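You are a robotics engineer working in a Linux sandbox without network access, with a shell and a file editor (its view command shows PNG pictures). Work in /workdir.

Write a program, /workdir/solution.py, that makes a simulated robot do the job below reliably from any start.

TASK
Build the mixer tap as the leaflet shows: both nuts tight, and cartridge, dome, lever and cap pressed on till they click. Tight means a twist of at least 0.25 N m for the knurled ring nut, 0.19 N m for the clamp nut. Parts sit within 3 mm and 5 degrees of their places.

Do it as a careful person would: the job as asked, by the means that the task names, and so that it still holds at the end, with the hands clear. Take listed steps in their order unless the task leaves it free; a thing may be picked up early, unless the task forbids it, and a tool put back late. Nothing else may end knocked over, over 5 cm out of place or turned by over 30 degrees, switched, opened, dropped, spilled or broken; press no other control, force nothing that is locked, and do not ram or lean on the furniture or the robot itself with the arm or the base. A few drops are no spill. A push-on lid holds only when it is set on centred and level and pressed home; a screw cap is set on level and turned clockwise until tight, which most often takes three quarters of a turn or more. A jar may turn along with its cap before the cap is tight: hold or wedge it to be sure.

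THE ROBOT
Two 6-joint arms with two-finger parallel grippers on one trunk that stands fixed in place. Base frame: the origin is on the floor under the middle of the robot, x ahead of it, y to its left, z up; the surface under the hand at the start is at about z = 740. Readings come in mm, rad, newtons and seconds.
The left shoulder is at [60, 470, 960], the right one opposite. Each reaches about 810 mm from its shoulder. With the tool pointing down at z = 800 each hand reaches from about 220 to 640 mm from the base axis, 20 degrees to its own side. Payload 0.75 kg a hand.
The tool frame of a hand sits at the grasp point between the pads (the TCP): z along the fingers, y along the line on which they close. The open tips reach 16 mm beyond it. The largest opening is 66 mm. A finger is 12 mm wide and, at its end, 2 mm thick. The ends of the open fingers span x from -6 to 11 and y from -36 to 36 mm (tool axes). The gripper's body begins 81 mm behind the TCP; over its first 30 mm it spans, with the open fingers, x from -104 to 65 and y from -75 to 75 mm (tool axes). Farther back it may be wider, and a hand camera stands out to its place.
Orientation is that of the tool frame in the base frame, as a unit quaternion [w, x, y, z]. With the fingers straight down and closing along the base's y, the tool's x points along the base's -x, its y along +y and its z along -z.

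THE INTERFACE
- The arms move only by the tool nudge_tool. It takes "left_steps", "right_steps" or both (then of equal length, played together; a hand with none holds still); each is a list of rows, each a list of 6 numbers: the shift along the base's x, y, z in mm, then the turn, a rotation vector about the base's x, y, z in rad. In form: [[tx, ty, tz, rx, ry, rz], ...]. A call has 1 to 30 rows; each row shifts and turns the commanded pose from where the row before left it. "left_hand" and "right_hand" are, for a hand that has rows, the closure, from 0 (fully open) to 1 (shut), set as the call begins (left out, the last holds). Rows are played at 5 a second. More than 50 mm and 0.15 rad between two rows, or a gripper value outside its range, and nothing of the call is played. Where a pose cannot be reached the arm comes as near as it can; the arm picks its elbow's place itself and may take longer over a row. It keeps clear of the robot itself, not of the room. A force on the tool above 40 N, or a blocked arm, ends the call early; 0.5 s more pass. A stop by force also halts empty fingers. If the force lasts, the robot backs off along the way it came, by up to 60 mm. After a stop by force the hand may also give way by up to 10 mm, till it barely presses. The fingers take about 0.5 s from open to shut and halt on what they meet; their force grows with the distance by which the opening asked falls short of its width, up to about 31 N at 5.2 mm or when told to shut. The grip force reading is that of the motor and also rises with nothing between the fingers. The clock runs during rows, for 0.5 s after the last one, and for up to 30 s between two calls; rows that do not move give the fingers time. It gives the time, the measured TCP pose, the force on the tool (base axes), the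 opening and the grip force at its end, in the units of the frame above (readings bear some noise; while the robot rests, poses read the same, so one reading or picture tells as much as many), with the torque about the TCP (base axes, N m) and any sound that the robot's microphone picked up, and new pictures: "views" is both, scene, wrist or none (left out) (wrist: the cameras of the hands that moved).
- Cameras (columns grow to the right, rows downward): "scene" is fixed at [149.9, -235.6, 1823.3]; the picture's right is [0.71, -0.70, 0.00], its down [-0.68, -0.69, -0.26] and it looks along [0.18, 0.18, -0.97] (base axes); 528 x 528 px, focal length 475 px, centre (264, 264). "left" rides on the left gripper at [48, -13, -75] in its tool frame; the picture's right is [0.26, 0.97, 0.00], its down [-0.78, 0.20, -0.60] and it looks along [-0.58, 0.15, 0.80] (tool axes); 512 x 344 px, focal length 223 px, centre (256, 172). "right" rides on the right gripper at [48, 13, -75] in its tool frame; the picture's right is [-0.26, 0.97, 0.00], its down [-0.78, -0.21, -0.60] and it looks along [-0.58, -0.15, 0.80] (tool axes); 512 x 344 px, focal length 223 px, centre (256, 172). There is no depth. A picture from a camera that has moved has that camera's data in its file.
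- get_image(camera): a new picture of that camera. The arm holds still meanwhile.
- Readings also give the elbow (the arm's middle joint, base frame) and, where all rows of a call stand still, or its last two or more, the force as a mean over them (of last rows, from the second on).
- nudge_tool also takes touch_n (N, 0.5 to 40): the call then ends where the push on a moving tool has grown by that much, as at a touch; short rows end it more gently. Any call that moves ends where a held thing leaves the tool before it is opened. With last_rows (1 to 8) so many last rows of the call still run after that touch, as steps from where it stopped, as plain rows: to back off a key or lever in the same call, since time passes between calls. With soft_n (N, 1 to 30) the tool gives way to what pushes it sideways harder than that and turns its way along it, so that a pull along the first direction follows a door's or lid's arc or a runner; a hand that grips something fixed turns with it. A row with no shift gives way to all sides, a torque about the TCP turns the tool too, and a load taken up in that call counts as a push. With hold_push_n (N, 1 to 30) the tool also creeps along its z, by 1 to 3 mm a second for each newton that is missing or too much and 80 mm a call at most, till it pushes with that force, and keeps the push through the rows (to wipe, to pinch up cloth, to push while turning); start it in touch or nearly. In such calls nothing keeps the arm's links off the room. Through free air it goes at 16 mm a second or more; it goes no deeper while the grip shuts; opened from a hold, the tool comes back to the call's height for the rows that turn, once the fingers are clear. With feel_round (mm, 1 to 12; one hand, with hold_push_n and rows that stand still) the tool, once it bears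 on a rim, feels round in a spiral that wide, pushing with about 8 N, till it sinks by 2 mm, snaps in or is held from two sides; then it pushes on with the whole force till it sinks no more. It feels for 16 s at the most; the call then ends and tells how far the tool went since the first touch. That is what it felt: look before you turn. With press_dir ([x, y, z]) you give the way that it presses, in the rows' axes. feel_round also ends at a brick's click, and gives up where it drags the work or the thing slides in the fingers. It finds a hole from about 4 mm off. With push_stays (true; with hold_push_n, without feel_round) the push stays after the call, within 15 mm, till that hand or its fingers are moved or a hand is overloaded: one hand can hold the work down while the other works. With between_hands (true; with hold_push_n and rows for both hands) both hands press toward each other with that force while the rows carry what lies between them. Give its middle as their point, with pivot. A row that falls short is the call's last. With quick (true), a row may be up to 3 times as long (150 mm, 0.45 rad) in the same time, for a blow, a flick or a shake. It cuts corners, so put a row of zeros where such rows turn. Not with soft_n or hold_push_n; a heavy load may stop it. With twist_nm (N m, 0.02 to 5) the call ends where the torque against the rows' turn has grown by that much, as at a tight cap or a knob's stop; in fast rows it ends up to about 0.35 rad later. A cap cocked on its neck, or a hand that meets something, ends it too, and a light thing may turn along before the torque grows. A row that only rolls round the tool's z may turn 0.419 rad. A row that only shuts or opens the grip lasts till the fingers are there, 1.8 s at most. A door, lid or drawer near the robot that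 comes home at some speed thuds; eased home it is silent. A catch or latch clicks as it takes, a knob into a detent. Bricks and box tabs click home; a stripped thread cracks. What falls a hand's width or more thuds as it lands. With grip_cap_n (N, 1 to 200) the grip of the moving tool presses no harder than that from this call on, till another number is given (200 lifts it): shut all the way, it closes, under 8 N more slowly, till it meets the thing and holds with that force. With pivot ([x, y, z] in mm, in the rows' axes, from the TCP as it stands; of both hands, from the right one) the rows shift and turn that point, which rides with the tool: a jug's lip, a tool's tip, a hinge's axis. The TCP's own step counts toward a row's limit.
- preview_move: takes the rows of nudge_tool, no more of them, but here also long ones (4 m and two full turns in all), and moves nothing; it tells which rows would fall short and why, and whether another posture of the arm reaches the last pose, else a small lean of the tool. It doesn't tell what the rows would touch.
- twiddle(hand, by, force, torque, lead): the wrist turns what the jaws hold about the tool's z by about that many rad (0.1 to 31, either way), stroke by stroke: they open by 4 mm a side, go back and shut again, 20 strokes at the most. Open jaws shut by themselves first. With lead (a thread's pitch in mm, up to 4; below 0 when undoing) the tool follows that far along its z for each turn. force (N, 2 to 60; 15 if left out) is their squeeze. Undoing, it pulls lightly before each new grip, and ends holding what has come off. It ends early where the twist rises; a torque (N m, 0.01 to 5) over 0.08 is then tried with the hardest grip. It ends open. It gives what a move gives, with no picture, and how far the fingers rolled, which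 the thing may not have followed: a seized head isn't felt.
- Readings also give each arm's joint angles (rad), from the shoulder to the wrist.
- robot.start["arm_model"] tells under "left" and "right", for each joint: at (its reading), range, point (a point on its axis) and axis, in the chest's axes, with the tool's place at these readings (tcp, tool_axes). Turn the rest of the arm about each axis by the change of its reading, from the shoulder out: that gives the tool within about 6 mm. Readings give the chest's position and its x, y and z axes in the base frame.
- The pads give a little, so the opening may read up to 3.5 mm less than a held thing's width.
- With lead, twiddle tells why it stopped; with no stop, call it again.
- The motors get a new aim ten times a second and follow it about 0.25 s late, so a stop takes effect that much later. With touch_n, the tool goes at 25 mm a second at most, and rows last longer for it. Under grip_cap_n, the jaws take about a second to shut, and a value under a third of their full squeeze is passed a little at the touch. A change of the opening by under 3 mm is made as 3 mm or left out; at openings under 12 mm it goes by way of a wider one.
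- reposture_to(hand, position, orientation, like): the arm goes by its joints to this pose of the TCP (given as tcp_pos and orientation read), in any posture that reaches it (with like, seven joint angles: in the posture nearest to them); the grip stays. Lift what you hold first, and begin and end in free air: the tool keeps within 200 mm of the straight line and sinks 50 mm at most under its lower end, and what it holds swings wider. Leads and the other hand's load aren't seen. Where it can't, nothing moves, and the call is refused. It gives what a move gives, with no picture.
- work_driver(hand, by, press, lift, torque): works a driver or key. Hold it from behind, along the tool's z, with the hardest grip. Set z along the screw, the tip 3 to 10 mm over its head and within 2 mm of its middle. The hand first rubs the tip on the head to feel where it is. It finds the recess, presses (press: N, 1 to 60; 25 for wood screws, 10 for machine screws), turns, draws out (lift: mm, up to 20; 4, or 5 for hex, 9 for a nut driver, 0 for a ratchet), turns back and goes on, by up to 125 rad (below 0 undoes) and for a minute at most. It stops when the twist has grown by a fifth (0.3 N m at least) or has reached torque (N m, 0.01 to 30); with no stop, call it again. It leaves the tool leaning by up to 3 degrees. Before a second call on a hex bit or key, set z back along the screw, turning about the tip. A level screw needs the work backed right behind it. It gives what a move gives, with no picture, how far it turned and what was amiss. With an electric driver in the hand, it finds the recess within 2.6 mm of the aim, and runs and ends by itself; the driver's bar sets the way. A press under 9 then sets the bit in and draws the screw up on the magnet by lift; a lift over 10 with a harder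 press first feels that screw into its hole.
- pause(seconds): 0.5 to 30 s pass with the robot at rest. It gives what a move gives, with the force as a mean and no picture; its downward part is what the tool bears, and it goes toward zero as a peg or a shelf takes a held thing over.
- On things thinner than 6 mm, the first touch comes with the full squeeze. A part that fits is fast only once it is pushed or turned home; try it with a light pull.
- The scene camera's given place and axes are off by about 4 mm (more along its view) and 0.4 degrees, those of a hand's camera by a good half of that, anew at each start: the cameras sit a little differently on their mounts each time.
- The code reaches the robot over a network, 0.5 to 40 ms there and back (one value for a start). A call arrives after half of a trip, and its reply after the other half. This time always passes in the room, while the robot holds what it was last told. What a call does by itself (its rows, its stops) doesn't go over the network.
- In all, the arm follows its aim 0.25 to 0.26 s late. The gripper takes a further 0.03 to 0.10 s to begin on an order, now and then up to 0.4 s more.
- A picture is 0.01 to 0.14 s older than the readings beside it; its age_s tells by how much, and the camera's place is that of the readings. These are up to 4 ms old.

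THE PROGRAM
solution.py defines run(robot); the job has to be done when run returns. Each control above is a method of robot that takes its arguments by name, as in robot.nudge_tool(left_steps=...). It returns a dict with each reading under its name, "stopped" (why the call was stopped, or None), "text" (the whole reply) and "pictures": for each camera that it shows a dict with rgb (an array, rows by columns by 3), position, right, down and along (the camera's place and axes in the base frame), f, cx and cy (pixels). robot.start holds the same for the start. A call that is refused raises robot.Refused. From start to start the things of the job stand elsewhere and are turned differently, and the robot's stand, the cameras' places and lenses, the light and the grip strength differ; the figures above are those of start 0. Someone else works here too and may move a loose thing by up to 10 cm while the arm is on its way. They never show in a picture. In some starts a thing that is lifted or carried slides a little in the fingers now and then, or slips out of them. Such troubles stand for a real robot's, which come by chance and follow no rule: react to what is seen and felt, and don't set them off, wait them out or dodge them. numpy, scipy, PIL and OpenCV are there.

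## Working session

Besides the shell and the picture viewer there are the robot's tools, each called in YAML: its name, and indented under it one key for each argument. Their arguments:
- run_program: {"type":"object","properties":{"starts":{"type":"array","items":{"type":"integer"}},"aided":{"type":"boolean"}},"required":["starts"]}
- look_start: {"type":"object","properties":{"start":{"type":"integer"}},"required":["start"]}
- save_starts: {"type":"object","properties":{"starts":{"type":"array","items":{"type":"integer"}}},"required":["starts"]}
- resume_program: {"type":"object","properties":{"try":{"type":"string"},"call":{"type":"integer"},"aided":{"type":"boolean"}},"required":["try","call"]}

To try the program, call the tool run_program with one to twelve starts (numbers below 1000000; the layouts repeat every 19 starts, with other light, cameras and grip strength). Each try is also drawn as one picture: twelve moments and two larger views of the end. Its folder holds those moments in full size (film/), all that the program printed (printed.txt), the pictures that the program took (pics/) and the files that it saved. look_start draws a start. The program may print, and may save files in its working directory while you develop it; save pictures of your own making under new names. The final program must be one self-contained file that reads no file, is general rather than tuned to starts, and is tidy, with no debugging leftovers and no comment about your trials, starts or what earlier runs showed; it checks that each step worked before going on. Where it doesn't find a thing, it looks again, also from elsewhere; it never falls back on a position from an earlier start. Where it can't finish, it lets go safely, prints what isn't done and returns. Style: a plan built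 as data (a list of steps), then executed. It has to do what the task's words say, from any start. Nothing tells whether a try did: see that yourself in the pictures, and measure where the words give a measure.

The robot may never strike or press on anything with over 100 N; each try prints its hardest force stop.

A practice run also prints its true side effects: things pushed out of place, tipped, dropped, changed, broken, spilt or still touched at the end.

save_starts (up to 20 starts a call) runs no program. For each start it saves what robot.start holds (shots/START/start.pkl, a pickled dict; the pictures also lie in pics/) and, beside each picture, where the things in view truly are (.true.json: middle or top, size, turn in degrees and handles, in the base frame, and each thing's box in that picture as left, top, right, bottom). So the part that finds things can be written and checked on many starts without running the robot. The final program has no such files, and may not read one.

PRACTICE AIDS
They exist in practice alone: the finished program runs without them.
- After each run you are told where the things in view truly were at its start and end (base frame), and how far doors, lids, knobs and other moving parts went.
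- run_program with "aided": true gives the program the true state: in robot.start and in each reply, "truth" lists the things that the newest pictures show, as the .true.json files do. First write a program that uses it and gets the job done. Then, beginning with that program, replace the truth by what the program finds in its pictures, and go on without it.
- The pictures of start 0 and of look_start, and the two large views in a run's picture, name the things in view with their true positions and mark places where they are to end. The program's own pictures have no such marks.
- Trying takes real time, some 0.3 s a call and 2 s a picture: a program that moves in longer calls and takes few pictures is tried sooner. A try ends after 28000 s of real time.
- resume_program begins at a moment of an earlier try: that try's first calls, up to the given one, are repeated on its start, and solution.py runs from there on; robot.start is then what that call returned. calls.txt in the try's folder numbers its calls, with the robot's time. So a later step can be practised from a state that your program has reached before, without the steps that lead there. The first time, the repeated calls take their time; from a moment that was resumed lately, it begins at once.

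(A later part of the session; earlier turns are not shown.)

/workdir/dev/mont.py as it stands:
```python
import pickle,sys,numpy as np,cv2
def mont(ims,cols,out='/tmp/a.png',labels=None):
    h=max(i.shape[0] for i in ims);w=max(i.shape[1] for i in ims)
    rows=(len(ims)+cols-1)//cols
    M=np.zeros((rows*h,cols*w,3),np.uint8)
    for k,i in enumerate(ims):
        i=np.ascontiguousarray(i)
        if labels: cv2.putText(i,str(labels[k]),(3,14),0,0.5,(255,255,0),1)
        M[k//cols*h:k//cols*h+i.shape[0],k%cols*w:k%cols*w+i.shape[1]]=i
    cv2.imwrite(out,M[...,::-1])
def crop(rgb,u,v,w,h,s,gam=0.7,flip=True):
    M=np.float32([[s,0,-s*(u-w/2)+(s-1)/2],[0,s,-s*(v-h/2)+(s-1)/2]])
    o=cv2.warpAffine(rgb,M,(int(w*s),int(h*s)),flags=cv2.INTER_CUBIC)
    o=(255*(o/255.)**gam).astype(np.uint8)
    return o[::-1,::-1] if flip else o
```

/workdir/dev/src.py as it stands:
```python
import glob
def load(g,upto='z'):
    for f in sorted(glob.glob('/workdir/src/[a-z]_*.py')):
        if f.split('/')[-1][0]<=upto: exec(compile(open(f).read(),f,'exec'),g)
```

```bash
cd /workdir; cat src/k_bench.py; cat dev/x.py
```

```text
# ---------------------------------------------------------------- the bench: what is where, and moving over it

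# Views of the whole workplace by the left arm (the right arm's are mirrored): aim on the board, bearing, lean.
SURVEY = ((0, 170, 0, -10), (130, 190, 35, 0), (0, 320, 40, -10), (-30, 290, 90, -10), (120, 250, -10, 0), (-130, 290, 0, -25),
          (0, 200, -90, -10), (-120, 90, -60, -20), (-170, 0, -85, -10), (25, 0, -45, 0), (-60, -100, -70, 10))


@dataclass(eq=False)
class Load:
    thing: Thing
    grasp: Grasp
    pose: Pose      # of the part, in the tool frame


class Bench:
    def __init__(self, robot):
        self.robot = robot
        self.arms = [Arm(robot, hand) for hand in HANDS]
        self.arms[0].fellow, self.arms[1].fellow = self.arms[::-1]
        self.board = self.body = None
        self.loose, self.fitted = [], []

    @property
    def known(self):
        return [self.board, self.body] + self.fitted + self.loose

    @property
    def ground(self):
        return self.bare.plus([self.body])

    def relief(self, without=None, margin=4):
        return self.fixed.plus([thing for thing in self.known[1:] if thing is not without], margin)

    # ---- moving

    def park(self, arm):
        rest = Pose([250, math.copysign(450, arm.linkage.shoulder[1]), 1050], DOWN)
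        if arm.pose.gap(rest)[0] > 40:
            if self.board is None:
                arm.go(arm.sweep(rest))
            else:
                self.travel(arm, rest, park=False)

    def travel(self, arm, goal, park=True):
        """Takes the tool to a pose in the open, by the lowest way that clears everything."""
        if park:
            self.park(arm.fellow)
        start, points = arm.pose, gripper(round(arm.opening))[0][::2]
        relief = self.relief(arm.load and arm.load.thing, 14)
        if arm.load:
            points = np.r_[points, arm.load.pose(arm.load.thing.shape.surface(8))]
        for height in min(start.p[2], goal.p[2]) + np.arange(0, 331, 22):
            ends = [arm.drawn_in(pose.shifted(Z * max(0, height - pose.p[2]))) for pose in (start, goal)]
            path = arm.sweep(ends[1], arm.calibration.angles(ends[0]))
            on_the_way = [arm.calibration.true(arm.linkage.chain(q)[2]) for q in steps(arm.calibration.angles(ends[0]), path[-1], 0.04)]
            if max(relief.lift(pose(points)) for pose in on_the_way) < -14:
                break
        up, down = (arm.line(b, 25, a) * (a.gap(b)[0] > 3) for a, b in ((start, ends[0]), (ends[1], goal)))
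        arm.go(up + path + down)

    # ---- looking

    def view(self, arm, aim, yaw, lean=-10, height=260):
        """A picture of a place, from above. Returns none if the arm cannot get there."""
        relief = self.relief(margin=20)
        for lean, lift in itertools.product(range(lean, 45, 5), (0, 40)):
            R = facing(yaw, lean)
            ray = R @ about(Y, -20) @ Z
            tool = Pose(aim + ray * (height + lift) / ray[2] - R @ [48, 0, -75], R)
            if arm.reaches(tool, 15) and relief.lift(tool(gripper(66)[0])) < -22:
                self.travel(arm, tool)
                return [arm.look()]
        return []

    def look_over(self, arm):
        side = np.sign(arm.linkage.shoulder[1])
        return sum((self.view(arm, self.board.pose([x, y * side, 0]), yaw * side, lean) for x, y, yaw, lean in SURVEY), [])

    def find_board(self):
        """Finds the board from the scene camera. Till more is known, keeps well clear of all on it and behind it."""
        for arm in self.arms:
            self.park(arm)
        board, share = find_board([Picture(self.robot.get_image(camera="scene")["pictures"]["scene"])])
        if share < 0.3:
            raise Trouble("the board is not in sight")
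        self.board, self.body = board, Thing("body", SHAPES["body"], board.pose @ Pose([25, 0, 0]))
        self.bare = bare_ground(board.pose)
        behind = board.pose.inv(self.bare.places)[..., 0] - 135
        self.fixed = Relief(board.pose, np.float32(np.clip(TABLE_Z + behind * LEAFLET_SLOPE, 885, 1020)))

    def survey(self, names):
        """Looks over everything with both hands' cameras, calibrates the arms on the board, and finds the parts."""
        pictures = []
        for arm in self.arms:
            views, things = self.look_over(arm), [self.board, self.body]
            rough_calibration(arm.calibration, views, things)
            calibrate(arm.calibration, views, things, [], (16, 12, 8, 6))
            if calibrate(arm.calibration, views, things[:1], things[1:], (4, 3, 2, 2)) < 0.45:
                arm.calibration.values[:] = 0
                raise Trouble(f"the {arm.hand} camera's pictures do not fit the board")
            arm.tone = board_tone(views, self.board)
            for picture in views:
                picture.board_tone = arm.tone
                picture.mask_fingers(picture.tool, arm.opening)
            pictures += views
        haze = Haze(pictures, self.ground)
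        leaflet, table = find_leaflet(haze), find_table(haze)
        self.table = table * (widened(leaflet, 3) < TABLE_Z + 1)
        self.loose = find_parts(names, pictures, haze, self.table * (haze.ground.heights < 800), self.known[:2])
        parts = Relief(self.board.pose).plus(self.loose, 14).heights > TABLE_Z
        clutter = (haze.shares[BARE, :6].max(0) < 0.3) & ~parts & (widened(self.bare.heights, 8) < BOARD_Z)
        clutter = widened(widened(np.uint8(clutter), -4), 8) * 21 + (1 - table) * 2
        beyond = abs(self.board.pose.inv(self.bare.places)[..., 1]) > HIGH[1] - 4
        self.fixed = Relief(self.board.pose, np.float32(np.max(
            [self.bare.heights, widened(leaflet, 6), TABLE_Z + clutter + 60 * beyond], axis=0)))

    def search(self, name, near=None):
        """Looks for a part again: about the place where it was, then everywhere."""
        for everywhere in (False, True)[near is None:]:
            pictures = []
            if everywhere:
                for arm in self.arms:
                    pictures += self.look_over(arm)
            else:
                arm = min(self.arms, key=lambda arm: norm(near - arm.linkage.shoulder))
                aim = np.r_[near[:2], BOARD_Z]
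                for turn_by, lean in ((-50, -10), (0, 5), (50, -10), (0, -20)):
                    pictures += self.view(arm, aim, arm.azimuth(aim) + turn_by, lean)
            if pictures:
                haze = Haze(pictures, self.ground)
                free = self.table * (haze.ground.heights < 800)
                if not everywhere:
                    free = free * (norm((self.bare.places - near)[..., :2]) < 190)
                found = find_parts([name], pictures, haze, free, self.known)
                if found:
                    self.loose += found
                    return found[0]
        raise Trouble(f"the {name} is not in sight")

    def see_again(self, thing, picture):
        """Corrects a loose part's pose from a close picture. Returns whether it is still about there."""
        seen = Thing(thing.name, thing.shape, thing.pose)
        spread = (3, 3, 0.1, 0.05, 0.05, 3) if lies_flat(thing) else (2, 2, 1, 1.5, 1.5, 2)
        share = fit(seen, [picture], spread, (9, 6, 4, 3, 2), [other for other in self.known if other is not thing])
        NOTE("see", thing.name, share, seen.pose.p - thing.pose.p, np.degrees(turn_of(seen.pose.R @ thing.pose.R.T)), pic=(picture, [seen]))
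        if share > 0.27:
            thing.pose = seen.pose
        return share > 0.27

    def see_load(self, arm, picture=None):
        """Checks that the part is still in the hand, and sees how it sits there."""
        picture, load = picture or arm.look(), arm.load
        if abs(arm.opening - load.grasp.pinch.width) > min(3.5, load.grasp.pinch.width * 0.6):
            raise Trouble(f"the {load.thing.name} has slipped out of the {arm.hand} hand")
        load.thing.pose = picture.tool @ load.pose
        seen, R = Thing(load.thing.name, load.thing.shape, load.thing.pose), np.kron(np.eye(2), picture.tool.R)
        share = fit(seen, [picture], R @ stiffness((2, 0.4, 2, 0.7, 3, 2)) @ R.T, (9, 6, 4, 3, 2), [self.body] + self.fitted)
        NOTE("load", seen.name, arm.opening, share, (picture.tool.inv @ seen.pose).p - load.pose.p, np.degrees(turn_of(seen.pose.R @ load.thing.pose.R.T)) @ picture.tool.R, pic=(picture, [seen]))
        if share > 0.35:
            load.thing.pose, load.pose = seen.pose, picture.tool.inv @ seen.pose

    # ---- picking up and setting down

    def picks(self, arm, thing, relief, kinds=None):
        """The grasps with which an arm can take a part where it lies, each with its cost, the cheapest first."""
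        options = []
        for grasp in grasps(thing.name):
            if kinds is not None and grasp.kind not in kinds or thing.pose.R[2] @ grasp.tool.z > -0.55:
                continue
            tool, opening = thing.pose @ grasp.tool, grasp.pinch.opening
            poses = [tool, backed(tool, 20), backed(tool, 42)]
            if (arm.spare(tool) > 8 and all(clears(relief, pose, opening) for pose in poses) and clears(relief, poses[2], 66)
                    and arm.reaches(tool) and arm.reaches(poses[2], 4)):
                cramped = sum(not clears(relief, tool.shifted(5 * way), opening) for way in (X, -X, Y, -Y))
                roll = abs(math.degrees(arm.calibration.angles(tool)[5]))
                options.append((0.5 * slant(tool) + 40 * abs(tool.R[2, 1]) + 3 * cramped + max(0, roll - 60) / 15, grasp))
        return sorted(options, key=lambda option: option[0])

    def pick(self, arm, thing, grasp):
        """Takes a part up. Returns False, with the hand empty, if it no longer lies where it did."""
        before, opening = thing.pose, grasp.pinch.opening
        arm.open(66)
        self.travel(arm, backed(thing.pose @ grasp.tool, 42))
        if not self.see_again(thing, arm.look()):
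            self.loose.remove(thing)
            self.search(thing.name, thing.centre)
            return False
        tool = thing.pose @ grasp.tool
        if thing.pose.gap(before)[0] > 7 or not arm.reaches(tool, 4):
            return False
        arm.open(opening)
        self.approach(arm, tool)
        held = arm.pose.inv @ thing.pose
        NOTE("at", arm.hand, grasp.kind, slant(tool), arm.pose.p - tool.p, arm.force)
        arm.shut()
        planned = grasp.tool.inv
        held = held.turned(swing(held.R @ planned.R[1], Y) if thing.name not in POINTED else np.eye(3), held(grasp.tool(Z * TIP)))
        arm.load = Load(thing, grasp, held.shifted(-Y * held(grasp.tool(Z * TIP))[1]))
        if abs(arm.opening - grasp.pinch.width) > min(3.5, grasp.pinch.width * 0.6):
            raise Trouble(f"the fingers closed to {arm.opening:.0f} mm on the {thing.name}")
        arm.move(arm.drawn_in(arm.pose.shifted(Z * 24)), 6)
        return True

    @staticmethod
    def approach(arm, tool):
        tip = Z * TIP
        arm.move(backed(tool, 22), 8)
        arm.move(backed(tool, 12), 5)
        arm.settle(backed(tool, 12), 1.0, tip, height=0.15 + slant(tool) / 60)
        arm.move(tool, 4)
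        arm.settle(tool, 1.1, tip, 4, height=0.8)

    def set_down(self, arm, rest):
        """Puts the part in the hand down, in the pose `rest`."""
        load = arm.load
        thing, planned = load.thing, rest @ load.grasp.tool
        self.travel(arm, arm.drawn_in(planned.shifted(Z * 22)))
        self.see_load(arm)
        tool = rest @ load.pose.inv
        if not (arm.reaches(tool, 3) and clears(self.relief(thing), tool.shifted(Z * 3), load.grasp.pinch.opening)):
            tool = planned.shifted(Z * self.ground.lift((planned @ load.pose)(thing.shape.surface(4))))
        arm.move(tool.shifted(Z * 7), 5)
        arm.settle(tool.shifted(Z * 7), 1.5, load.pose.p, 3)
        arm.follow(arm.line(tool.shifted(-Z), 2.5), free=False)
        NOTE("down", thing.name, (arm.pose @ load.pose).p - rest.p, arm.force)
        self.let_go(arm)
        thing.pose = come_to_rest(thing.shape, [thing.centre], [rest.R], self.ground, ())[0]
        arm.open(66)
        if not self.see_again(thing, arm.look()):
            self.loose.remove(thing)
            self.search(thing.name, thing.centre)

    @staticmethod
    def let_go(arm, way=None):
        """Opens the fingers without a push on the part, and draws them back."""
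        load, arm.load = arm.load, None
        arm.relax()
        load.thing.pose = arm.pose @ load.pose
        arm.open(load.grasp.pinch.opening)
        goal = arm.drawn_in(backed(arm.pose, 42) if way is None else arm.pose.shifted(way))
        if arm.follow(arm.line(goal, 8)):
            arm.move(goal, 8)

    def rests(self, name, stance, relief, room):
        """The poses in which a part could be set down with room around it."""
        rest, level = stances(name)[stance], np.maximum(widened(relief.heights, room), widened(self.bare.heights, 6))
        level[(level > widened(self.bare.heights, -6)) | (level > BOARD_Z)] = np.nan
        places = self.bare.places[::6, ::6][np.isfinite(level[::6, ::6])]
        for yaw in range(0, 360, 360 if stance == "upright" and name not in POINTED else 15):
            turned = Pose(R=self.board.pose.R @ about(Z, yaw)) @ rest
            under = level.take(relief.cells(turned(SHAPES[name].surface(12)) + places[:, None]))
            for place in places[np.all(under == places[:, 2:], axis=1)]:
                yield turned.shifted(place)

    def plan_shift(self, thing, stance, relief, good):
        """The cheapest way to take a part and set it down in a stance, at a place that is `good`: arm, grasp, pose."""
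        variants, picks = set_down_grasps(thing.name, stance), {}
        for arm in self.arms:
            for cost, grasp in self.picks(arm, thing, self.relief(thing), {variant.kind for variant in variants})[::-1]:
                picks[arm, grasp.kind] = cost, grasp
        ways = [(arm, variant, *picks[arm, variant.kind]) for arm in self.arms for variant in variants if (arm, variant.kind) in picks]
        inside = cv2.distanceTransform(np.uint8(self.table), cv2.DIST_L2, 3) * Relief.CELL
        for room in (20, 8) if ways else ():
            rests = list(self.rests(thing.name, stance, relief, room))
            if not rests:
                continue
            origins, axes = np.array([rest.p for rest in rests]), np.array([rest.R for rest in rests])
            centres = origins + axes @ thing.shape.centre
            toll = norm(centres - thing.centre) / 60 + np.maximum(0, 55 - inside.take(relief.cells(centres))) / 4
            costs = np.empty((len(ways), len(rests)), np.float32)
            for row, (arm, variant, cost, _) in zip(costs, ways):
                reach = norm(origins + axes @ backed(variant.tool, arm.linkage.hand).p - arm.linkage.shoulder)
                roll = (axes @ variant.tool.R[:, 0] * unit(origins - arm.linkage.shoulder)).sum(1)
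                row[:] = (cost + toll + 0.3 * slant(rests[0] @ variant.tool) + 2 * roll
                          + np.where(reach < arm.linkage.upper + arm.linkage.fore - 20, 0, np.inf))
            verdicts = {}
            for index in np.argsort(costs, None)[:min(np.isfinite(costs).sum(), 300000)]:
                (arm, variant, _, grasp), rest = ways[index // len(rests)], rests[index % len(rests)]
                if verdicts.get(rest, True):
                    tool = rest @ variant.tool
                    if all(clears(relief, pose, opening) and arm.reaches(pose)
                           for pose, opening in ((tool, grasp.pinch.opening + 6), (backed(tool, 42), 66))):
                        verdicts[rest] = good(Thing(thing.name, thing.shape, rest), relief)
                        if verdicts[rest]:
                            return arm, grasp, tool @ grasp.tool.inv
        return None
"""dev harness for aided mechanics experiments"""
import sys,pickle,os,time; sys.path.insert(0,'/workdir/dev')
import src; src.load(globals(),'z'); OPTIONS=[]
from mont import *
LOG=[]
class L2(list):
    def append(s,e): list.append(s,e[:3]+({k:v for k,v in e[3].items() if k not in('pictures','truth')},)+e[4:])
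LOG2=L2()
np.set_printoptions(precision=2,suppress=True,linewidth=200)
NM={'tap body':'body','swivel spout':'spout','knurled ring nut':'ring nut','tap cartridge':'cartridge','dome cover':'dome','mixer lever':'lever','lever cap':'cap'}
def facing(yaw,tilt=0): return about(Z,yaw)@about(Y,-tilt)@DOWN
def azim(arm,p): return bearing(np.asarray(p)-arm.linkage.shoulder)
def drawpic(p,things,s=2,box=None):
    im=np.ascontiguousarray(cv2.resize((255*(p.rgb/255.)**.7).astype(np.uint8),None,fx=s,fy=s,interpolation=cv2.INTER_CUBIC))
    for t in things:
        for u in p.expect(t,things)[1]: cv2.circle(im,tuple(np.round((u+.5)*s-.5).astype(int)),0,(0,255,0),-1)
    if box is not None:
        u=np.round(p.project(np.array(box[0],float))*s).astype(int); w,h=box[1]*s//2,box[2]*s//2
        im=np.pad(im,((h,h),(w,w),(0,0))); u=np.clip(u,0,[512*s,344*s]); im=im[u[1]:u[1]+2*h,u[0]:u[0]+2*w]
    return im[::-1,::-1]
class W:
    def __init__(s,robot):
        s.robot=robot; s.n=0
        s.arms={h:Arm(robot,h) for h in HANDS}; s.L,s.R=s.arms.values(); s.L.fellow,s.R.fellow=s.R,s.L; s.ims=[]; s.lab=[]
    def truth(s):
        r=s.robot.get_image(camera='scene'); return [t for t in r['truth'] if 'size' in t]
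    def tell(s,*names):
        for t in s.truth():
            n=NM.get(t['name'],t['name'])
            if n in names or n=='body': print('   T',n,t['centre'],'yaw',t['yaw'],'tilt',t['tilt'],t['foot_top_z'])
    def setup(s):
        for a,sg in((s.L,1),(s.R,-1)): a.follow(a.sweep(Pose([250,450*sg,1050],DOWN)))
        T=s.truth(); T+=[t for t in s.robot.start['truth'] if 'size' in t and not any(u['name']==t['name'] and norm(np.subtract(u['centre'],t['centre']))<5 for u in T)]; b=np.array([t for t in T if t['name']=='tap body'][0]['centre'])
        s.board=Thing('board',BOARD,Pose([b[0]-25,b[1],756])); s.T={}
        for t in T:
            n=NM.get(t['name'],t['name'])
            if n not in SHAPES or t['tilt']: continue
            c=np.array(t['centre']); R=about(Z,t['yaw']+90)
            if n=='spout': c=c+R@[86,0,0]
            if n=='lever': c=c+R@[44,0,0]
            s.T[n+('2' if n in s.T else '')]=Thing(n,SHAPES[n],Pose([c[0],c[1],t['foot_top_z'][0]],R))
        s.body=s.T['body']
        for a,sg in((s.L,1),(s.R,-1)):
            pics=[]
            for x,y,yaw,tilt in ((0,170,0,-10),(0,320,40,0),(-30,290,90,-10),(150,250,-10,10),(0,200,-90,-10),(25,0,-45,0),(-120,120,-60,-20),(-20,-100,-70,25)):
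                R=facing(yaw*sg,tilt); ray=R@about(Y,-20)@Z; aim=s.board.pose([x,y*sg,0])
                pose=Pose(aim-ray*260/-ray[2]-R@[48,0,-75],R)
                if not a.reaches(pose) or pose.p[2]<925 or pose.p[0]>b[0]+70: print('skip',x,y,pose.p); continue
                a.follow(a.sweep(pose)); pics.append(a.look())
            a.follow(a.sweep(Pose([250,450*sg,1050],DOWN)))
            t0=time.process_time(); rails=[t for t in s.T.values() if t.name in('slide ring','base seal')]
            rough_calibration(a.calibration,pics,[s.board,s.body]); print(np.degrees(a.calibration.values[3:6]))
            calibrate(a.calibration,pics,[s.board,s.body],[],(16,12,8,6))
            g=calibrate(a.calibration,pics,[s.board],list(s.T.values()),(4,3,2,2)); v=a.calibration.values
            print(a.hand,'fit %.2f'%g,np.degrees(v[:6]),v[6:9],np.degrees(v[9:11]),v[11:14],np.degrees(v[14:]),'cpu %.1f'%(time.process_time()-t0),'body',s.body.pose.p)
            mont([drawpic(p,[s.board]+list(s.T.values()),1) for p in pics],3,a.hand+'_survey.png')
    def snap(s,a,label,things=(),box=None,sc=2):
        p=a.look(); s.ims.append(drawpic(p,list(things),sc,box or (p.tool.p,200,170))); s.lab.append(label); mont(s.ims,3,'snaps.png',s.lab); return p
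    def mark(s,name):
        r=s.robot; s.robot=s.L.robot=s.R.robot=None; ims,lab=s.ims,s.lab; s.ims,s.lab=[],[]
        pickle.dump(s,open(name+'.pkl','wb')); pickle.dump(LOG,open('moves.pkl','wb')); pickle.dump(list(LOG2),open('sends.pkl','wb')); s.robot=s.L.robot=s.R.robot=r; s.ims,s.lab=ims,lab; print('MARK',name,'clock',s.R.reply['clock'])
def resume(robot,path):
    s=pickle.load(open('/workdir/runs/'+path+'.pkl','rb')); s.robot=s.L.robot=s.R.robot=robot
    for a in(s.L,s.R):
        a.note(robot.start)
        if not hasattr(a.play,'linkage'):
            a.play=Play(a.linkage); a.play.restart(a.q); a.play.doubt[:6,:6]*=4
            a.play.state[:6]=a.play.terms(a.q,0)[1]@(a.q+a.play.lead(a.q)-a.command)*1.0
    return s
def err(a,goal): return np.r_[a.pose.p-goal.p,np.degrees(turn_of(a.pose.R@goal.R.T))]
def extra(r): return ' '.join(l for l in r['text'].split('\n') if not l.startswith(('clock','left_','right_','chest','left joints','right joints','stops so far')))[:500]
def state(a,tag=''):
    r=a.reply; h=a.hand; print(tag,'p',a.pose.p,'tilt',np.degrees(np.cross(-Z,a.pose.z))[:2],'F',r.get(h+'_mean force',r[h+'_wrist_force']),'w',a.opening,'g',r[h+'_finger_force'],extra(r))

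def up(p,d): return p.shifted([0,0,d])
def goto(a,g,safe=935):
    p=a.pose
    if p.p[2]<safe-5: a.move(up(p,safe-p.p[2]))
    a.follow(a.sweep(up(g,max(0,safe-g.p[2]))))
    if g.p[2]<safe: a.move(g)
def pick(w,a,t,tips,yaw,force,tilt=0,width=66,off=(0,0,0)):
    """tips: height of the finger tips over the part's foot"""
    R=facing(yaw,tilt); g=Pose(t.pose(np.array(off)+[0,0,tips])-16*R[:,2],R); goto(a,up(g,45)); a.grip(width); a.settle(up(g,45),1.5)
    p=a.look(); old=t.pose; s=fit(t,[p],(3,3,.3,.2,.2,3),others=[w.board]); print('refit',t.name,'%.2f'%s,t.pose.p-old.p)
    g=Pose(t.pose(np.array(off)+[0,0,tips])-16*R[:,2],R); a.move(g,8,1.0); print(' at',err(a,g)); hand=a.pose.inv@t.pose
    a.grip(0,force); a.grip(0,force); state(a,' gripped'); hand.p[1]=0; a.load=(t,hand); a.move(up(g,30),8); state(a,' lifted')
    t.pose=a.pose@hand; p=w.snap(a,'held '+t.name,[t]); s=fit(t,[p],(1.5,1.5,1.5,3,3,3)); h2=p.tool.inv@t.pose; print(' inhand %.2f'%s,hand.p,h2.p,np.degrees(turn_of(h2.R@hand.R.T)))
def tool_for(w,a,z,yaw):
    t,hand=a.load; axis=hand.z; R0=facing(yaw,0); R=swing(R0@axis,Z)@R0
    return Pose(w.body.pose([0,0,z])-R@hand.p,R)
def seebody(w,a):
    p=a.look(); old=w.body.pose; s=fit(w.body,[p],(5,5,.2,.1,.1,4),others=[a.load[0]] if a.load else []); print('body %.2f'%s,w.body.pose.p,np.degrees(turn_of(w.body.pose.R))[2])
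def pick(w,a,t,tips,yaw,force,tilt=0,width=66,off=(0,0,0),shut=0,snap=True):
    R=facing(yaw,tilt); G=lambda:Pose(t.pose(np.array(off)+[0,0,tips])-16*R[:,2],R); g=G(); goto(a,up(g,45)); a.grip(width)
    p=a.look(); old=t.pose; s=fit(t,[p],(3,3,.3,.2,.2,3),others=[w.board]); 
    g=G(); a.move(up(g,20),8); a.move(up(g,9),6); a.settle(up(g,9),1,height=.1); a.move(g,5); a.settle(g,1.2); e=err(a,g); hand=a.pose.inv@t.pose
    a.grip(shut,force); a.grip(shut,force); hand.p[1]=-np.dot(t.pose.R@off,R[:,1]); a.load=(t,hand); w0=a.opening; a.move(up(g,30),8)
    t.pose=a.pose@hand; p=w.snap(a,'held '+t.name,[t]) if snap else a.look(); s2=fit(t,[p],(1.5,1.5,1.5,3,3,3)); h2=p.tool.inv@t.pose
    print('pick',t.name,'fit %.2f'%s,'err',e[:3],'w',w0,a.opening,'g',a.reply[a.hand+'_finger_force'],'inhand %.2f'%s2,h2.p-hand.p,np.degrees(turn_of(h2.R@hand.R.T)))
    if s2>.4: a.load=(t,h2)
def put(w,a,p,yaw):
    t,hand=a.load; R0=facing(yaw,0); R=swing(R0@hand.z,Z)@R0; g=Pose(np.array(p)-R@hand.p,R); goto(a,up(g,20)); a.settle(up(g,20),1.5); a.move(g,5); t.pose=Pose([*(a.pose@hand).p[:2],p[2]]); a.grip(66); a.load=None; a.move(up(g,50))
def park(a): goto(a,Pose([250,450*np.sign(a.linkage.shoulder[1]),1050],DOWN))
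def feel(a,r=3,push=10,d=(0,0,-1),rows=3):
    k=dict(feel_round=r) if r else {}
    a.call('nudge_tool',**{a.hand+'_steps':[[0]*6]*rows},hold_push_n=push,press_dir=list(d),**k); a.lose_command(); state(a,'   feel')
def where(w,a):
    t,hand=a.load; q=w.body.pose.inv@a.pose@hand; return np.r_[q.p,np.degrees(np.cross(Z,q.z))[:2]]
def descend(w,a,zs,yaw,pace=2):
    for z in zs:
        g=tool_for(w,a,z,yaw); a.follow(a.line(g,pace),free=False); print('   z',z,where(w,a),a.reply[a.hand+'_wrist_force'])
        if err(a,g)[2]>2.5: return False
    return True
def over(w,a,z,yaw):
    goto(a,tool_for(w,a,z+12,yaw)); seebody(w,a); g=tool_for(w,a,z,yaw); a.move(g,5); a.settle(g,.7,a.load[1].p,height=.25); print('   over',where(w,a))
def callno(run,clock):
    return [l.split()[0] for l in open('/workdir/runs/%s/calls.txt'%run) if abs(float(l.split()[1])-clock)<.06]
def thread(w,a,yaw,stages,pace=4):
    """stages: (aim z, z that shows it has passed)"""
    for z,need in stages:
        g=tool_for(w,a,z,yaw); a.follow(a.line(g,pace),free=False); print('    z',z,where(w,a),a.force)
        for r in ((1,3),(2,4),(3,6)):
            if where(w,a)[2]>need: a.wiggle(*r,a.load[1].p); print('      wig',r,where(w,a),a.force,extra(a.reply)[:80] if 'click' in a.reply['text'] else '')
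        if where(w,a)[2]>need: return False
    return True
def release(w,a,rise=60,width=66):
    t,hand=a.load; t.pose=a.pose@hand; a.grip(width); a.load=None; a.move(up(a.pose,rise),10)
def lower(w,a,z,pace=6):
    g=up(a.pose,z-where(w,a)[2]); a.follow(a.line(g,pace),free=False); print('    low',z,where(w,a),a.force)
def inhand(w,a,spread=(2,1,2,4,4,3)):
    t,hand=a.load; p=a.look(); t.pose=p.tool@hand; s=fit(t,[p],spread,(8,6,4,3,2),others=[w.body]); h2=p.tool.inv@t.pose; print('   inhand %.2f'%s,h2.p-hand.p,np.degrees(turn_of(h2.R@hand.R.T)))
    if s>.35: a.load=(t,h2)
def relay(w,t,p,tips,yaw):
    L=w.L; pick(w,L,t,tips,yaw,200,snap=False); put(w,L,p,-60); park(L)
def yawof(a): return bearing(-a.pose.R[:,0])
def stroke(w,a,ztip,force,y0,y1,step,tilt=0,names=('ring nut',),verbose=True,limit=9):
    """opens, goes to yaw y0, grips, turns clockwise to y1"""
    def P(y): R=facing(y,tilt); return Pose(w.body.pose([0,0,ztip])-16*R[:,2],R)
    def path(ya,yb,d=8): return [a.calibration.angles(P(y)) for y in np.linspace(ya,yb,int(abs(ya-yb)/d)+2)[1:]]
    a.grip(66); y=w.yaw; a.follow(path(y,y0)); a.settle(P(y0),.8,(0,0,12)); e=err(a,P(y0)); a.grip(0,force); a.grip(0,force)
    print('stroke err',e[:3],'w',a.opening,'g',a.reply['right_finger_force'],'M',a.reply['right_torque']); y=y0; out=[]
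    while y>y1+1:
        st=a.follow(path(y,y-step),free=False); y-=step; w.yaw=y; r=a.reply
        out.append('%d:%.2f/%.1f'%(y,r['right_torque'][2],np.degrees(a.command[5]-a.q[5])))
        if extra(r).count(':')>1 or st: out.append(extra(r))
        if r['right_torque'][2]>limit: break
    print('  ',' '.join(out),'F',a.force); w.tell(*names)
def down(w,a,yaw,zs,tool=None):
    tool=tool or (lambda z:tool_for(w,a,z,yaw)); last=None
    for z in zs:
        a.follow(a.line(tool(z),2.5,last),free=False); last=tool(z); print('   z',z,where(w,a),a.force,extra(a.reply))
        if where(w,a)[2]-z>7: break
def press(w,a,g,forces,tip):
    for f in forces:
        c=a.bearing_on(g,-Z*f,tip); a.send(list(np.linspace(a.command,c,4)[1:])+[c]*2); print('   f',f,where(w,a) if a.load else a.pose.p,a.force,extra(a.reply))
        if 'heard' in a.reply['text'] or a.reply['stopped']: break
def screw(w,a,ztip,y0,y1,nm,tilt=0,first=False,preload=0):
    def P(y): R=facing(y,tilt); return Pose(w.body.pose([0,0,ztip])-16*R[:,2],R)
    def path(ya,yb,d=8): return [a.calibration.angles(P(y)) for y in np.linspace(ya,yb,int(abs(ya-yb)/d)+2)[1:]]
    if not first:
        a.grip(66); a.follow(path(yawof(a) if abs(wrap(yawof(a)-y1))>20 else y1,y0)); a.settle(P(y0),.8,(0,0,12)); a.grip(0); a.grip(0)
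    e=err(a,P(y0)); q5=a.q[5]; st=a.follow(path(y0,y1,6),free=False,twist_nm=nm)
    print('screw err',e[:3],err(a,P(y1))[:3],'w',a.opening,'turned %.0f'%np.degrees(a.q[5]-q5),a.force,a.reply['right_torque'],extra(a.reply)); return st
def relax(w,a): a.send([a.q+a.play.lead(a.q)]*3)
def leave(w,a,rise=70,width=66):
    relax(w,a); t,hand=a.load; t.pose=a.pose@hand; a.grip(width); a.load=None; a.follow(a.line(up(a.pose,rise),10))
def above(w,a,z,yaw):
    goto(a,tool_for(w,a,z+12,yaw),safe=960); g=tool_for(w,a,z,yaw); a.move(g,5); a.settle(g,.7,a.load[1].p,height=.25); print('   over',where(w,a))
```

```bash
cd /workdir; ls; ls runs | tr '\n' ' '; ls runs/029_start12; cat solution.py; cat dev/s0.py dev/s3.py dev/all.sh dev/mont.py dev/src.py
```

```text
dev
pics
runs
shots
solution.py
src
start0
tr.py
002_start12 003_start12 004_start0 004_start12 004_start14 005_start7 005_start8 006_start12 007_start7 008_start7 009_start7 010_start12 011_start12 012_start12 013_start12 014_start12 015_start12 016_start12 017_start12 018_start12 019_start12 020_start12 021_start12 022_start12 023_start12 024_start15 024_start7 024_start9 025_start12 026_start12 027_start12 028_start12 029_start12 030_start19 030_start20 030_start21 030_start22 030_start23 030_start24 030_start25 030_start26 030_start27 030_start28 calls.txt
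film
film.png
m23.pkl
m24.pkl
m25.pkl
m26.pkl
moves.pkl
pics
printed.txt
sends.pkl
snaps.png
solution.py
import sys; sys.path.insert(0,'/workdir/dev')
from x import *
from b0 import find_board
def run(robot):
    w=W(robot); out={'start':robot.start,'pics':{},'truth':[]}
    board,g=find_board([Picture(robot.start['pictures']['scene'])])
    for a,sg in((w.L,1),(w.R,-1)): a.follow(a.sweep(Pose([250,450*sg,1050],DOWN)))
    r=robot.get_image(camera='scene'); out['scene']=r['pictures']['scene']; out['truth']+=r['truth']+robot.start['truth']
    for a,sg in((w.L,1),(w.R,-1)):
        pics=out['pics'][a.hand]=[]
        for x,y,yaw,tilt in ((0,170,0,-10),(0,320,40,-10),(-30,290,90,-10),(120,250,-10,0),(-130,290,0,-25),(0,200,-90,-10),(-120,90,-60,-20),(25,0,-45,0),(-60,-100,-70,10)):
            for tilt in range(tilt,45,5):
                R=facing(yaw*sg,tilt); ray=R@about(Y,-20)@Z; aim=board.pose([x,y*sg,0])
                pose=Pose(aim-ray*260/-ray[2]-R@[48,0,-75],R)
                if a.reaches(pose,15) and pose.p[2]>925 and pose.p[0]<board.pose.p[0]+95: break
            else: continue
            a.follow(a.sweep(pose)); a.look(); pics.append(a.reply); out['truth']+=a.reply['truth']
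        a.follow(a.sweep(Pose([250,450*sg,1050],DOWN)))
    pickle.dump(out,open('survey.pkl','wb')); print([len(v) for v in out['pics'].values()])
import sys; sys.path.insert(0,'/workdir/dev')
from x import *

import glob
class Fake:
    def __init__(s,st): s.start=st
def pic(a,r):
    a.note(r); p=Picture(r['pictures'][a.hand]); p.read,p.angles=a.read,a.q; a.calibration.place(p); p.mask_fingers(p.tool,a.opening); return p
def load(s):
    d=pickle.load(open(glob.glob(f'/workdir/runs/*_start{s}/survey.pkl')[0],'rb')); arms={h:Arm(Fake(d['start']),h) for h in HANDS}
    T=[]
    for t in d['truth']:
        if 'size' in t and not any(u['name']==t['name'] and norm(np.subtract(u['centre'],t['centre']))<20 for u in T): T.append(t)
    return d,arms,[dict(t,name=NM.get(t['name'],t['name'])) for t in T]
def cached(s):
    d,arms,T=load(s); c=pickle.load(open(f'/tmp/sv/{s}.pkl','rb')); pics=[]
    for h,a in arms.items():
        a.calibration.values=c[h]; pics+=[pic(a,r) for r in d['pics'][h]]
    board,body=Thing('board',BOARD,c['board']),Thing('body',SHAPES['body'],c['body'])
    b=np.array([t for t in T if t['name']=='body'][0]['centre'])+[-25,0,-64]
    for t in T: t['centre']=board.pose(np.array(t['centre'])-b)
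    return pics,board,body,T,arms
if __name__=='__main__':
  for s in map(int,sys.argv[1:]):
    d,arms,T=load(s); t0=time.process_time(); sc=[Picture(d['start']['pictures']['scene']),Picture(d['scene'])]
    board,g=find_board(sc[1:]); body=Thing('body',SHAPES['body'],board.pose@Pose([25,0,0])); c={}
    for h,a in arms.items():
        pics=[pic(a,r) for r in d['pics'][h]]
        rough_calibration(a.calibration,pics,[board,body]); calibrate(a.calibration,pics,[board,body],[],(16,12,8,6))
        f=calibrate(a.calibration,pics,[board],[body],(4,3,2,2)); v=c[h]=a.calibration.values
        for p in pics: p.mask_fingers(p.tool,66)
        print(s,h[0],'%.2f %.2f'%(g,f),np.degrees(v[:6]).round(1),v[6:9].round(1),v[11:14].round(1),board.pose.inv(body.pose.p),'%.1f'%(time.process_time()-t0))
    c['board'],c['body']=board.pose,body.pose; pickle.dump(c,open(f'/tmp/sv/{s}.pkl','wb'))
import sys; sys.path.insert(0,'/workdir/dev')
from s2 import *
NAMES=['base seal','base ring','slide ring','slide ring','spout','ring nut','cartridge','clamp nut','limiter ring','dome','lever','cap']
def bbc(t):
    P=t.shape.surface(4); return t.pose((P.min(0)+P.max(0))/2+[1.5*(t.name=='spout'),0,0])
def prep(s):
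    pics,board,body,T,arms=D=cached(s); n=len(load(s)[0]['pics']['left'])
    for ps in (pics[:n],pics[n:]):
        tone=board_tone(ps,board)
        for p in ps: p.board_tone=tone
    ground=bare_ground(board.pose).plus([body]); haze=Haze(pics,ground); leaf=find_leaflet(haze)
    free=find_table(haze)*(widened(np.float32(leaf),3)<TABLE_Z+1)*(ground.heights<800)
    return D,haze,leaf,free
def report(s,found,T):
    out=[]
    for t in T:
        if t['name'] not in NAMES: continue
        c=[f for f in found if f.name==t['name']]; f=min(c,key=lambda f:norm(bbc(f)-t['centre'])) if c else None
        d=norm(bbc(f)-t['centre']) if f else 999; tl=angle(f.pose.z,Z) if f else 0
        if t['name'] in EITHER_WAY_UP: tl=min(tl,180-tl)
        o=[o for o in OPTIONS if o[2] is f]; rival=max([o2[0] for o2 in OPTIONS if o2[2].name==t['name'] and all(norm(o2[2].centre-g.centre)>15 for g in c)]+[0])
        bad=d>3 or abs(tl-t['tilt'])>4
        if bad:
            near=[o2[0] for o2 in OPTIONS if o2[2].name==t['name'] and norm(bbc(o2[2])-t['centre'])<6]
            out.append('\n   BAD %s d%.1f tilt %.0f/%d sh %.2f near %s'%(t['name'],d,tl,t['tilt'],o[0][0] if o else 0,np.round(near,2)))
        elif o[0][0]<.55 or d>2.3: out.append('%s %.1f/%.2f/%.2f'%(t['name'],d,o[0][0],rival))
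    for n in ('base ring','ring nut'):
        t=[t for t in T if t['name']==n][0]; out.append('|'+'/'.join('%.2f'%max([o[0] for o in OPTIONS if o[2].name==m and norm(o[2].centre-t['centre'])<6]+[0]) for m in ('base ring','ring nut')))
    print(s,' '.join(out))
if __name__=='__main__':
    ims=[]
    for s in map(int,sys.argv[1:]):
        t0=time.process_time(); (pics,board,body,T,arms),haze,leaf,free=prep(s); t1=time.process_time()
        OPTIONS.clear(); found=find_parts(NAMES,pics,haze,free,[board,body]); print('cpu %.1f %.1f'%(t1-t0,time.process_time()-t1),end=' '); report(s,found,T)
        im=np.clip(np.stack([haze.shares[PALE,3]+haze.shares[SCARLET,3]+haze.shares[YELLOW,4],haze.shares[PALE,3]+haze.shares[YELLOW,4]+haze.shares[BLACK,4],haze.shares[PALE,3]+haze.shares[AZURE,5]],-1)*200+(1-free[...,None])*[0,0,55],0,255).astype(np.uint8)
        for f in found: im.reshape(-1,3)[haze.ground.cells(f.pose(f.shape.wires[::3,:3]))]=(255,0,255)
        ims.append(cv2.resize(im[::-1,::-1],None,fx=1.4,fy=1.4))
    mont(ims,2)
# usage: all.sh script starts...
export OMP_NUM_THREADS=1 OPENBLAS_NUM_THREADS=1; sc=$1; shift; A=();B=();k=0
for s in "$@"; do if ((k%2)); then A+=($s); else B+=($s); fi; k=$((k+1)); done
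python3 /workdir/dev/$sc ${A[@]} > /tmp/o2 2>&1 & python3 /workdir/dev/$sc ${B[@]} 2>&1; wait; cat /tmp/o2
import pickle,sys,numpy as np,cv2
def mont(ims,cols,out='/tmp/a.png',labels=None):
    h=max(i.shape[0] for i in ims);w=max(i.shape[1] for i in ims)
    rows=(len(ims)+cols-1)//cols
    M=np.zeros((rows*h,cols*w,3),np.uint8)
    for k,i in enumerate(ims):
        i=np.ascontiguousarray(i)
        if labels: cv2.putText(i,str(labels[k]),(3,14),0,0.5,(255,255,0),1)
        M[k//cols*h:k//cols*h+i.shape[0],k%cols*w:k%cols*w+i.shape[1]]=i
    cv2.imwrite(out,M[...,::-1])
def crop(rgb,u,v,w,h,s,gam=0.7,flip=True):
    M=np.float32([[s,0,-s*(u-w/2)+(s-1)/2],[0,s,-s*(v-h/2)+(s-1)/2]])
    o=cv2.warpAffine(rgb,M,(int(w*s),int(h*s)),flags=cv2.INTER_CUBIC)
    o=(255*(o/255.)**gam).astype(np.uint8)
    return o[::-1,::-1] if flip else o
import glob
def load(g,upto='z'):
    for f in sorted(glob.glob('/workdir/src/[a-z]_*.py')):
        if f.split('/')[-1][0]<=upto: exec(compile(open(f).read(),f,'exec'),g)
```

```bash
cd /workdir; for r in 013 014 015 016 020 021 023 026 027 028 029; do echo "=== $r"; sed -n 3,60p runs/${r}_start12/solution.py | cut -c1-260; done; cat runs/015_start12/printed.txt | cut -c1-200 | head -40
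```

```text
=== 013
def run(robot):
    w=resume(robot,'010_start12/m1'); a=w.R; L=w.L
    t=w.T['base seal']; R=facing(15); g=Pose(t.pose([0,0,-5])-16*R[:,2],R); goto(a,up(g,45)); a.grip(66); a.move(up(g,20),8,1.5); a.move(g,8,1); print(err(a,g))
    for o,f in ((52,200),(48,200),(44,200),(0,1)):
        a.grip(o,f); a.grip(o,f); state(a,'o%d'%o); w.snap(a,'o%d'%o,box=(t.pose.p,200,170)); a.move(up(g,12),3); w.snap(a,'lift',box=(t.pose.p,200,170)); state(a,'   '); a.move(g,3,1); a.grip(60); 
    a.grip(66)
    t=w.T['base ring']; pick(w,a,t,2,60,200,tilt=15); w.mark('m3'); over(w,a,134,45)
    for dx,dy in ((0,0),(2,0),(0,2),(-2,0),(0,-2),(0,4),(4,0)):
        sh=about(Z,45)@[dx,dy,0]; G=lambda z:tool_for(w,a,z,45).shifted(sh)
        a.move(G(142),8); a.move(G(134),3,.7); print(dx,dy,where(w,a)[:3])
        for z,need in ((120,124.5),(104,108.5)):
            a.follow(a.line(G(z),3),free=False); print('    z',z,where(w,a)[:3],a.reply['right_wrist_force'])
            for r in ((1,3),(3,5)):
                if where(w,a)[2]>need: a.wiggle(*r,a.load[1].p); print('      wig',r,where(w,a)[:3],a.reply['right_wrist_force'])
            if where(w,a)[2]>need: break
        a.follow(a.line(G(134),4),free=False)
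    seebody(w,a); w.tell(); w.mark('m4')
=== 014
def run(robot):
    w=resume(robot,'010_start12/m1'); a=w.R; L=w.L
    t=w.T['base seal']; t.pose.R=np.eye(3); pick(w,a,t,-.5,10,200,width=18,off=about(Z,10)@[0,-25.5,0]); w.mark('m2'); over(w,a,133,45); w.snap(a,'over',[t,w.body]); w.mark('m3')
    a.grip(14); state(a); w.snap(a,'open'); a.move(tool_for(w,a,150,45),10); w.snap(a,'up'); w.tell('base seal'); a.grip(66)
    t=w.T['base ring']; pick(w,a,t,3,60,200,tilt=15); w.mark('m4'); over(w,a,134,45)
    for dx,dy in ((0,0),(2,0),(0,2),(-2,0),(0,-2),(0,4),(4,0)):
        sh=about(Z,45)@[dx,dy,0]; G=lambda z:tool_for(w,a,z,45).shifted(sh)
        a.move(G(142),8); a.move(G(134),5); a.settle(G(134),.7,height=.25); print(dx,dy,where(w,a)[:3])
        for z,need in ((120,124.5),(104,108.5)):
            a.follow(a.line(G(z),4),free=False); print('    z',z,where(w,a)[:3],a.reply['right_wrist_force'])
            for r in ((1,3),(3,5)):
                if where(w,a)[2]>need: a.wiggle(*r,a.load[1].p); print('      wig',r,where(w,a)[:3],a.reply['right_wrist_force'])
            if where(w,a)[2]>need: break
        a.follow(a.line(G(134),4),free=False)
    seebody(w,a); w.tell(); w.mark('m5')
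=== 015
def run(robot):
    w=resume(robot,'014_start12/m3'); a=w.R; L=w.L; t=a.load[0]
    g=tool_for(w,a,130,45).shifted([.8,.9,0]); a.settle(g,.5,a.load[1].p,height=.2); print(where(w,a)); t.pose=a.pose@a.load[1]; w.snap(a,'over',[t,w.body],(w.body.pose([0,0,128]),150,130),3)
    a.grip(12); state(a); w.snap(a,'open',[],(w.body.pose([0,0,128]),150,130),3); a.move(tool_for(w,a,150,45),10); w.tell('base seal'); a.grip(66)
    for yaw in (45,-30,120):
        g=Pose(w.body.pose([0,0,160]),facing(yaw)); goto(a,g); p=w.snap(a,'look',[],(w.body.pose([0,0,128]),150,130),3)
        for nm,sh in (('all',SHAPES['body']),('top',Shape(rim(17.7, 127.6, IN, TOP, ANY, CREASE) + rim(20.2, 127.6, OUT, TOP, BRASS),SHAPES['body'].tubes))):
            b=Thing('b',sh,Pose([441,-99,756])); s=fit(b,[p],(3,3,.01,.01,.01,2)); print(yaw,nm,'%.2f'%s,b.pose.p)
    for yaw in (45,-45):
        g=Pose(w.body.pose([0,0,136]),facing(yaw)); goto(a,up(g,20)); a.move(g,5,1); p0=a.pose.p; a.grip(0); state(a); print('shift',a.pose.R.T@(a.pose.p-p0),'off',(a.pose.R.T@(a.pose.p-[441,-99,0]))[1]); a.grip(66); a.move(up(g,25))
    w.tell()
=== 016
def run(robot):
    w=resume(robot,'014_start12/m5'); a=w.R; L=w.L; T=w.T
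    over(w,a,134,45); thread(w,a,45,((120,124.5),(104,108.5))); lower(w,a,50); release(w,a,100); w.tell('base seal','base ring')
    t=T['slide ring']; pick(w,a,t,-3,35,200,tilt=25); over(w,a,134,45); thread(w,a,45,((120,124.5),(104,108.5))); lower(w,a,55); release(w,a,100); w.tell('slide ring'); w.mark('m6')
    t=T['spout']; pick(w,a,t,45,0,200); state(a); a.move(up(a.pose,100)); robot.pause(seconds=2); inhand(w,a); w.snap(a,'spout',[t]); w.tell('spout')
    over(w,a,136,-90); inhand(w,a); w.snap(a,'spout',[t,w.body]); w.tell('spout'); w.mark('m7')
    thread(w,a,-90,((120,124.5),(104,108.5))); 
    for z in (85,65,45,34): lower(w,a,z)
    w.snap(a,'down'); release(w,a,70); w.tell('spout','slide ring','base ring'); w.mark('m8')
=== 020
def run(robot):
    w=resume(robot,'019_start12/m12_2'); a=w.R; L=w.L; T=w.T
    print(a.reply['text'])
    for k in range(2):
        stroke(w,a,107,12,170,-100,15,limit=.6); w.mark('m13_%d'%k)
    w.snap(a,'nut')
=== 021
def run(robot):
    w=resume(robot,'019_start12/m12_2'); a=w.R; L=w.L; T=w.T
    stroke(w,a,107,200,100,95,5)
    c=a.command
    st=a.send([c+np.r_[0,0,0,0,0,np.radians(6)*(i+1)] for i in range(14)],twist_nm=0.25); print(st,np.degrees(a.q[5]-c[5]),a.reply['right_torque'],a.force); w.tell('ring nut'); w.mark('m13')
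    for k in range(14):
        c=a.command+np.r_[0,0,0,0,0,np.radians(2)]; a.send([c]*4); r=a.reply
        print('q5 %.1f lead %.2f'%(np.degrees(a.q[5]),np.degrees(a.command[5]-a.q[5])),r['right_torque'],r.get('right_mean torque'),a.force,a.opening,extra(r)[36:])
        if k%4==1: w.tell('ring nut')
    print(r['text'][-500:])
    a.grip(66); a.move(up(a.pose,50))
=== 023
def run(robot):
    w=resume(robot,'022_start12/m14'); a=w.R; L=w.L; T=w.T
    rng=np.random.default_rng(1)
    a.move(up(a.pose,60))
    for arm,sg in((a,-1),(L,1)):
        for k in range(14):
            while 1:
                g=Pose([rng.uniform(230,520),sg*rng.uniform(0,450),rng.uniform(950,1050)],facing(rng.uniform(-90,90),rng.uniform(-15,25)))
                if arm.reaches(g): break
            arm.follow(arm.sweep(g))
            for j in range(3): arm.follow([arm.q+np.radians(rng.uniform(-1.5,1.5,6))])
        if arm is a: park(a)
    park(L)
    over(w,a,136,45)
    for z in (126,122,118,114,110,106,102,98,94,90,86,82):
        a.follow(a.line(tool_for(w,a,z,45),2,tool_for(w,a,z+4,45)),free=False); print(z,where(w,a),a.force,extra(a.reply))
    print(a.reply.keys())
    w.tell('cartridge'); w.mark('m16')
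=== 026
def run(robot):
    w=resume(robot,'023_start12/m16'); a=w.R; L=w.L; T=w.T
    a.grip(40); state(a,'opened'); a.load=None; a.follow(a.line(up(a.pose,80),10)); state(a,'up'); w.tell('cartridge'); park(a); a.grip(66)
    t=T['clamp nut']; relay(w,t,[255,20,740],8,-30)
    pick(w,a,t,8,60,200); c=T['cartridge']; c.pose=Pose(w.body.pose([0,0,97.3]))
    goto(a,tool_for(w,a,185,170)); seebody(w,a); g=tool_for(w,a,172,170); a.move(g,5); a.settle(g,.7,a.load[1].p,height=.25); w.mark('m17')
    down(w,a,170,(160,148,140,134,128,124,120,116,112)); w.snap(a,'nut'); w.tell('clamp nut'); w.mark('m18')
=== 027
def run(robot):
    w=resume(robot,'026_start12/m18'); a=w.R; L=w.L; T=w.T
    for k in range(7):
        st=screw(w,a,126 if k==0 else 127-k*.5,170,-100,.25,first=k==0); w.tell('clamp nut')
        if st: break
    w.mark('m19')
    for k in range(12):
        c=a.command+np.r_[0,0,0,0,0,np.radians(2)]; a.send([c]*4); r=a.reply
        print('q5 %.1f lead %.2f'%(np.degrees(a.q[5]),np.degrees(a.command[5]-a.q[5])),r['right_torque'],a.opening,extra(r))
        if k%4==3: w.tell('clamp nut')
=== 028
def run(robot):
    w=resume(robot,'027_start12/m19'); a=w.R; L=w.L; T=w.T
    leave(w,a); seebody(w,a)
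    pick(w,a,T['limiter ring'],2,60,200); above(w,a,172,45); down(w,a,45,(160,150,146,142,138,134)); w.snap(a,'lim'); leave(w,a,width=50); w.tell('limiter ring'); w.mark('m20')
    pick(w,a,T['dome'],12,45,200); above(w,a,172,45); w.mark('m21'); down(w,a,45,(160,146,138,130,124,120,116,112)); w.tell('dome')
    press(w,a,a.pose,(5,10,15,20,25,30),a.load[1].p); w.snap(a,'dome'); w.tell('dome'); w.mark('m22')
=== 029
def run(robot):
    w=resume(robot,'028_start12/m22'); a=w.R; L=w.L; T=w.T
    leave(w,a); seebody(w,a)
    pick(w,a,T['lever'],5,90,200); print(a.load[1].R); above(w,a,174,0); w.snap(a,'lever'); w.mark('m23'); down(w,a,0,(168,164,160,156,152,148,144)); w.tell('lever')
    press(w,a,a.pose,(5,10,15,20,25,30),a.load[1].p); w.snap(a,'lever'); leave(w,a); w.tell('lever'); w.mark('m24')
    pick(w,a,T['cap'],3,45,200,width=45); above(w,a,185,45); w.snap(a,'cap');w.mark('m25'); down(w,a,45,(180,176,172,168,164)); w.tell('cap')
    press(w,a,a.pose,(5,10,15,20,25,30),a.load[1].p); w.snap(a,'cap'); leave(w,a); w.tell('cap','lever'); w.mark('m26')
[  0.08  -0.76 127.65  -0.78   0.14]
 p [ 458.24 -118.95  900.1 ] tilt [-0.59 -0.17] F [-9.4, -8.28, -1.14] w 12.6 g 0.1 stops so far: 3, the hardest at 59 N
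   T base seal [440.0, -102.0, 876.0] yaw -46.0 tilt 31 [856.0, 896.0]
   T body [441.0, -99.0, 820.0] yaw -90.0 tilt 0 [756.0, 884.0]
45 all 0.52 [441.13 -99.87 756.  ]
45 top 0.48 [ 440.45 -100.34  756.  ]
-30 all 0.61 [440.8  -99.86 756.  ]
-30 top 0.53 [440.24 -99.74 756.  ]
120 all 0.62 [ 440.9  -100.21  756.  ]
120 top 0.68 [ 440.52 -100.19  756.  ]
 p [438.01 -98.19 893.12] tilt [ 0.37 -0.3 ] F [5.64, 6.19, -6.38] w 45.0 g 32.4 stops so far: 3, the hardest at 59 N
shift [ 0.27  3.   -0.97] off 3.530230539800637
 p [440.92 -99.94 893.88] tilt [ 0.24 -0.69] F [7.81, 7.83, -0.65] w 40.8 g 32.6 stops so far: 3, the hardest at 59 N
shift [ 0.05  0.64 -0.34] off 9.607514428946853
   T body [441.0, -99.0, 820.0] yaw -90.0 tilt 0 [756.0, 884.0]
```

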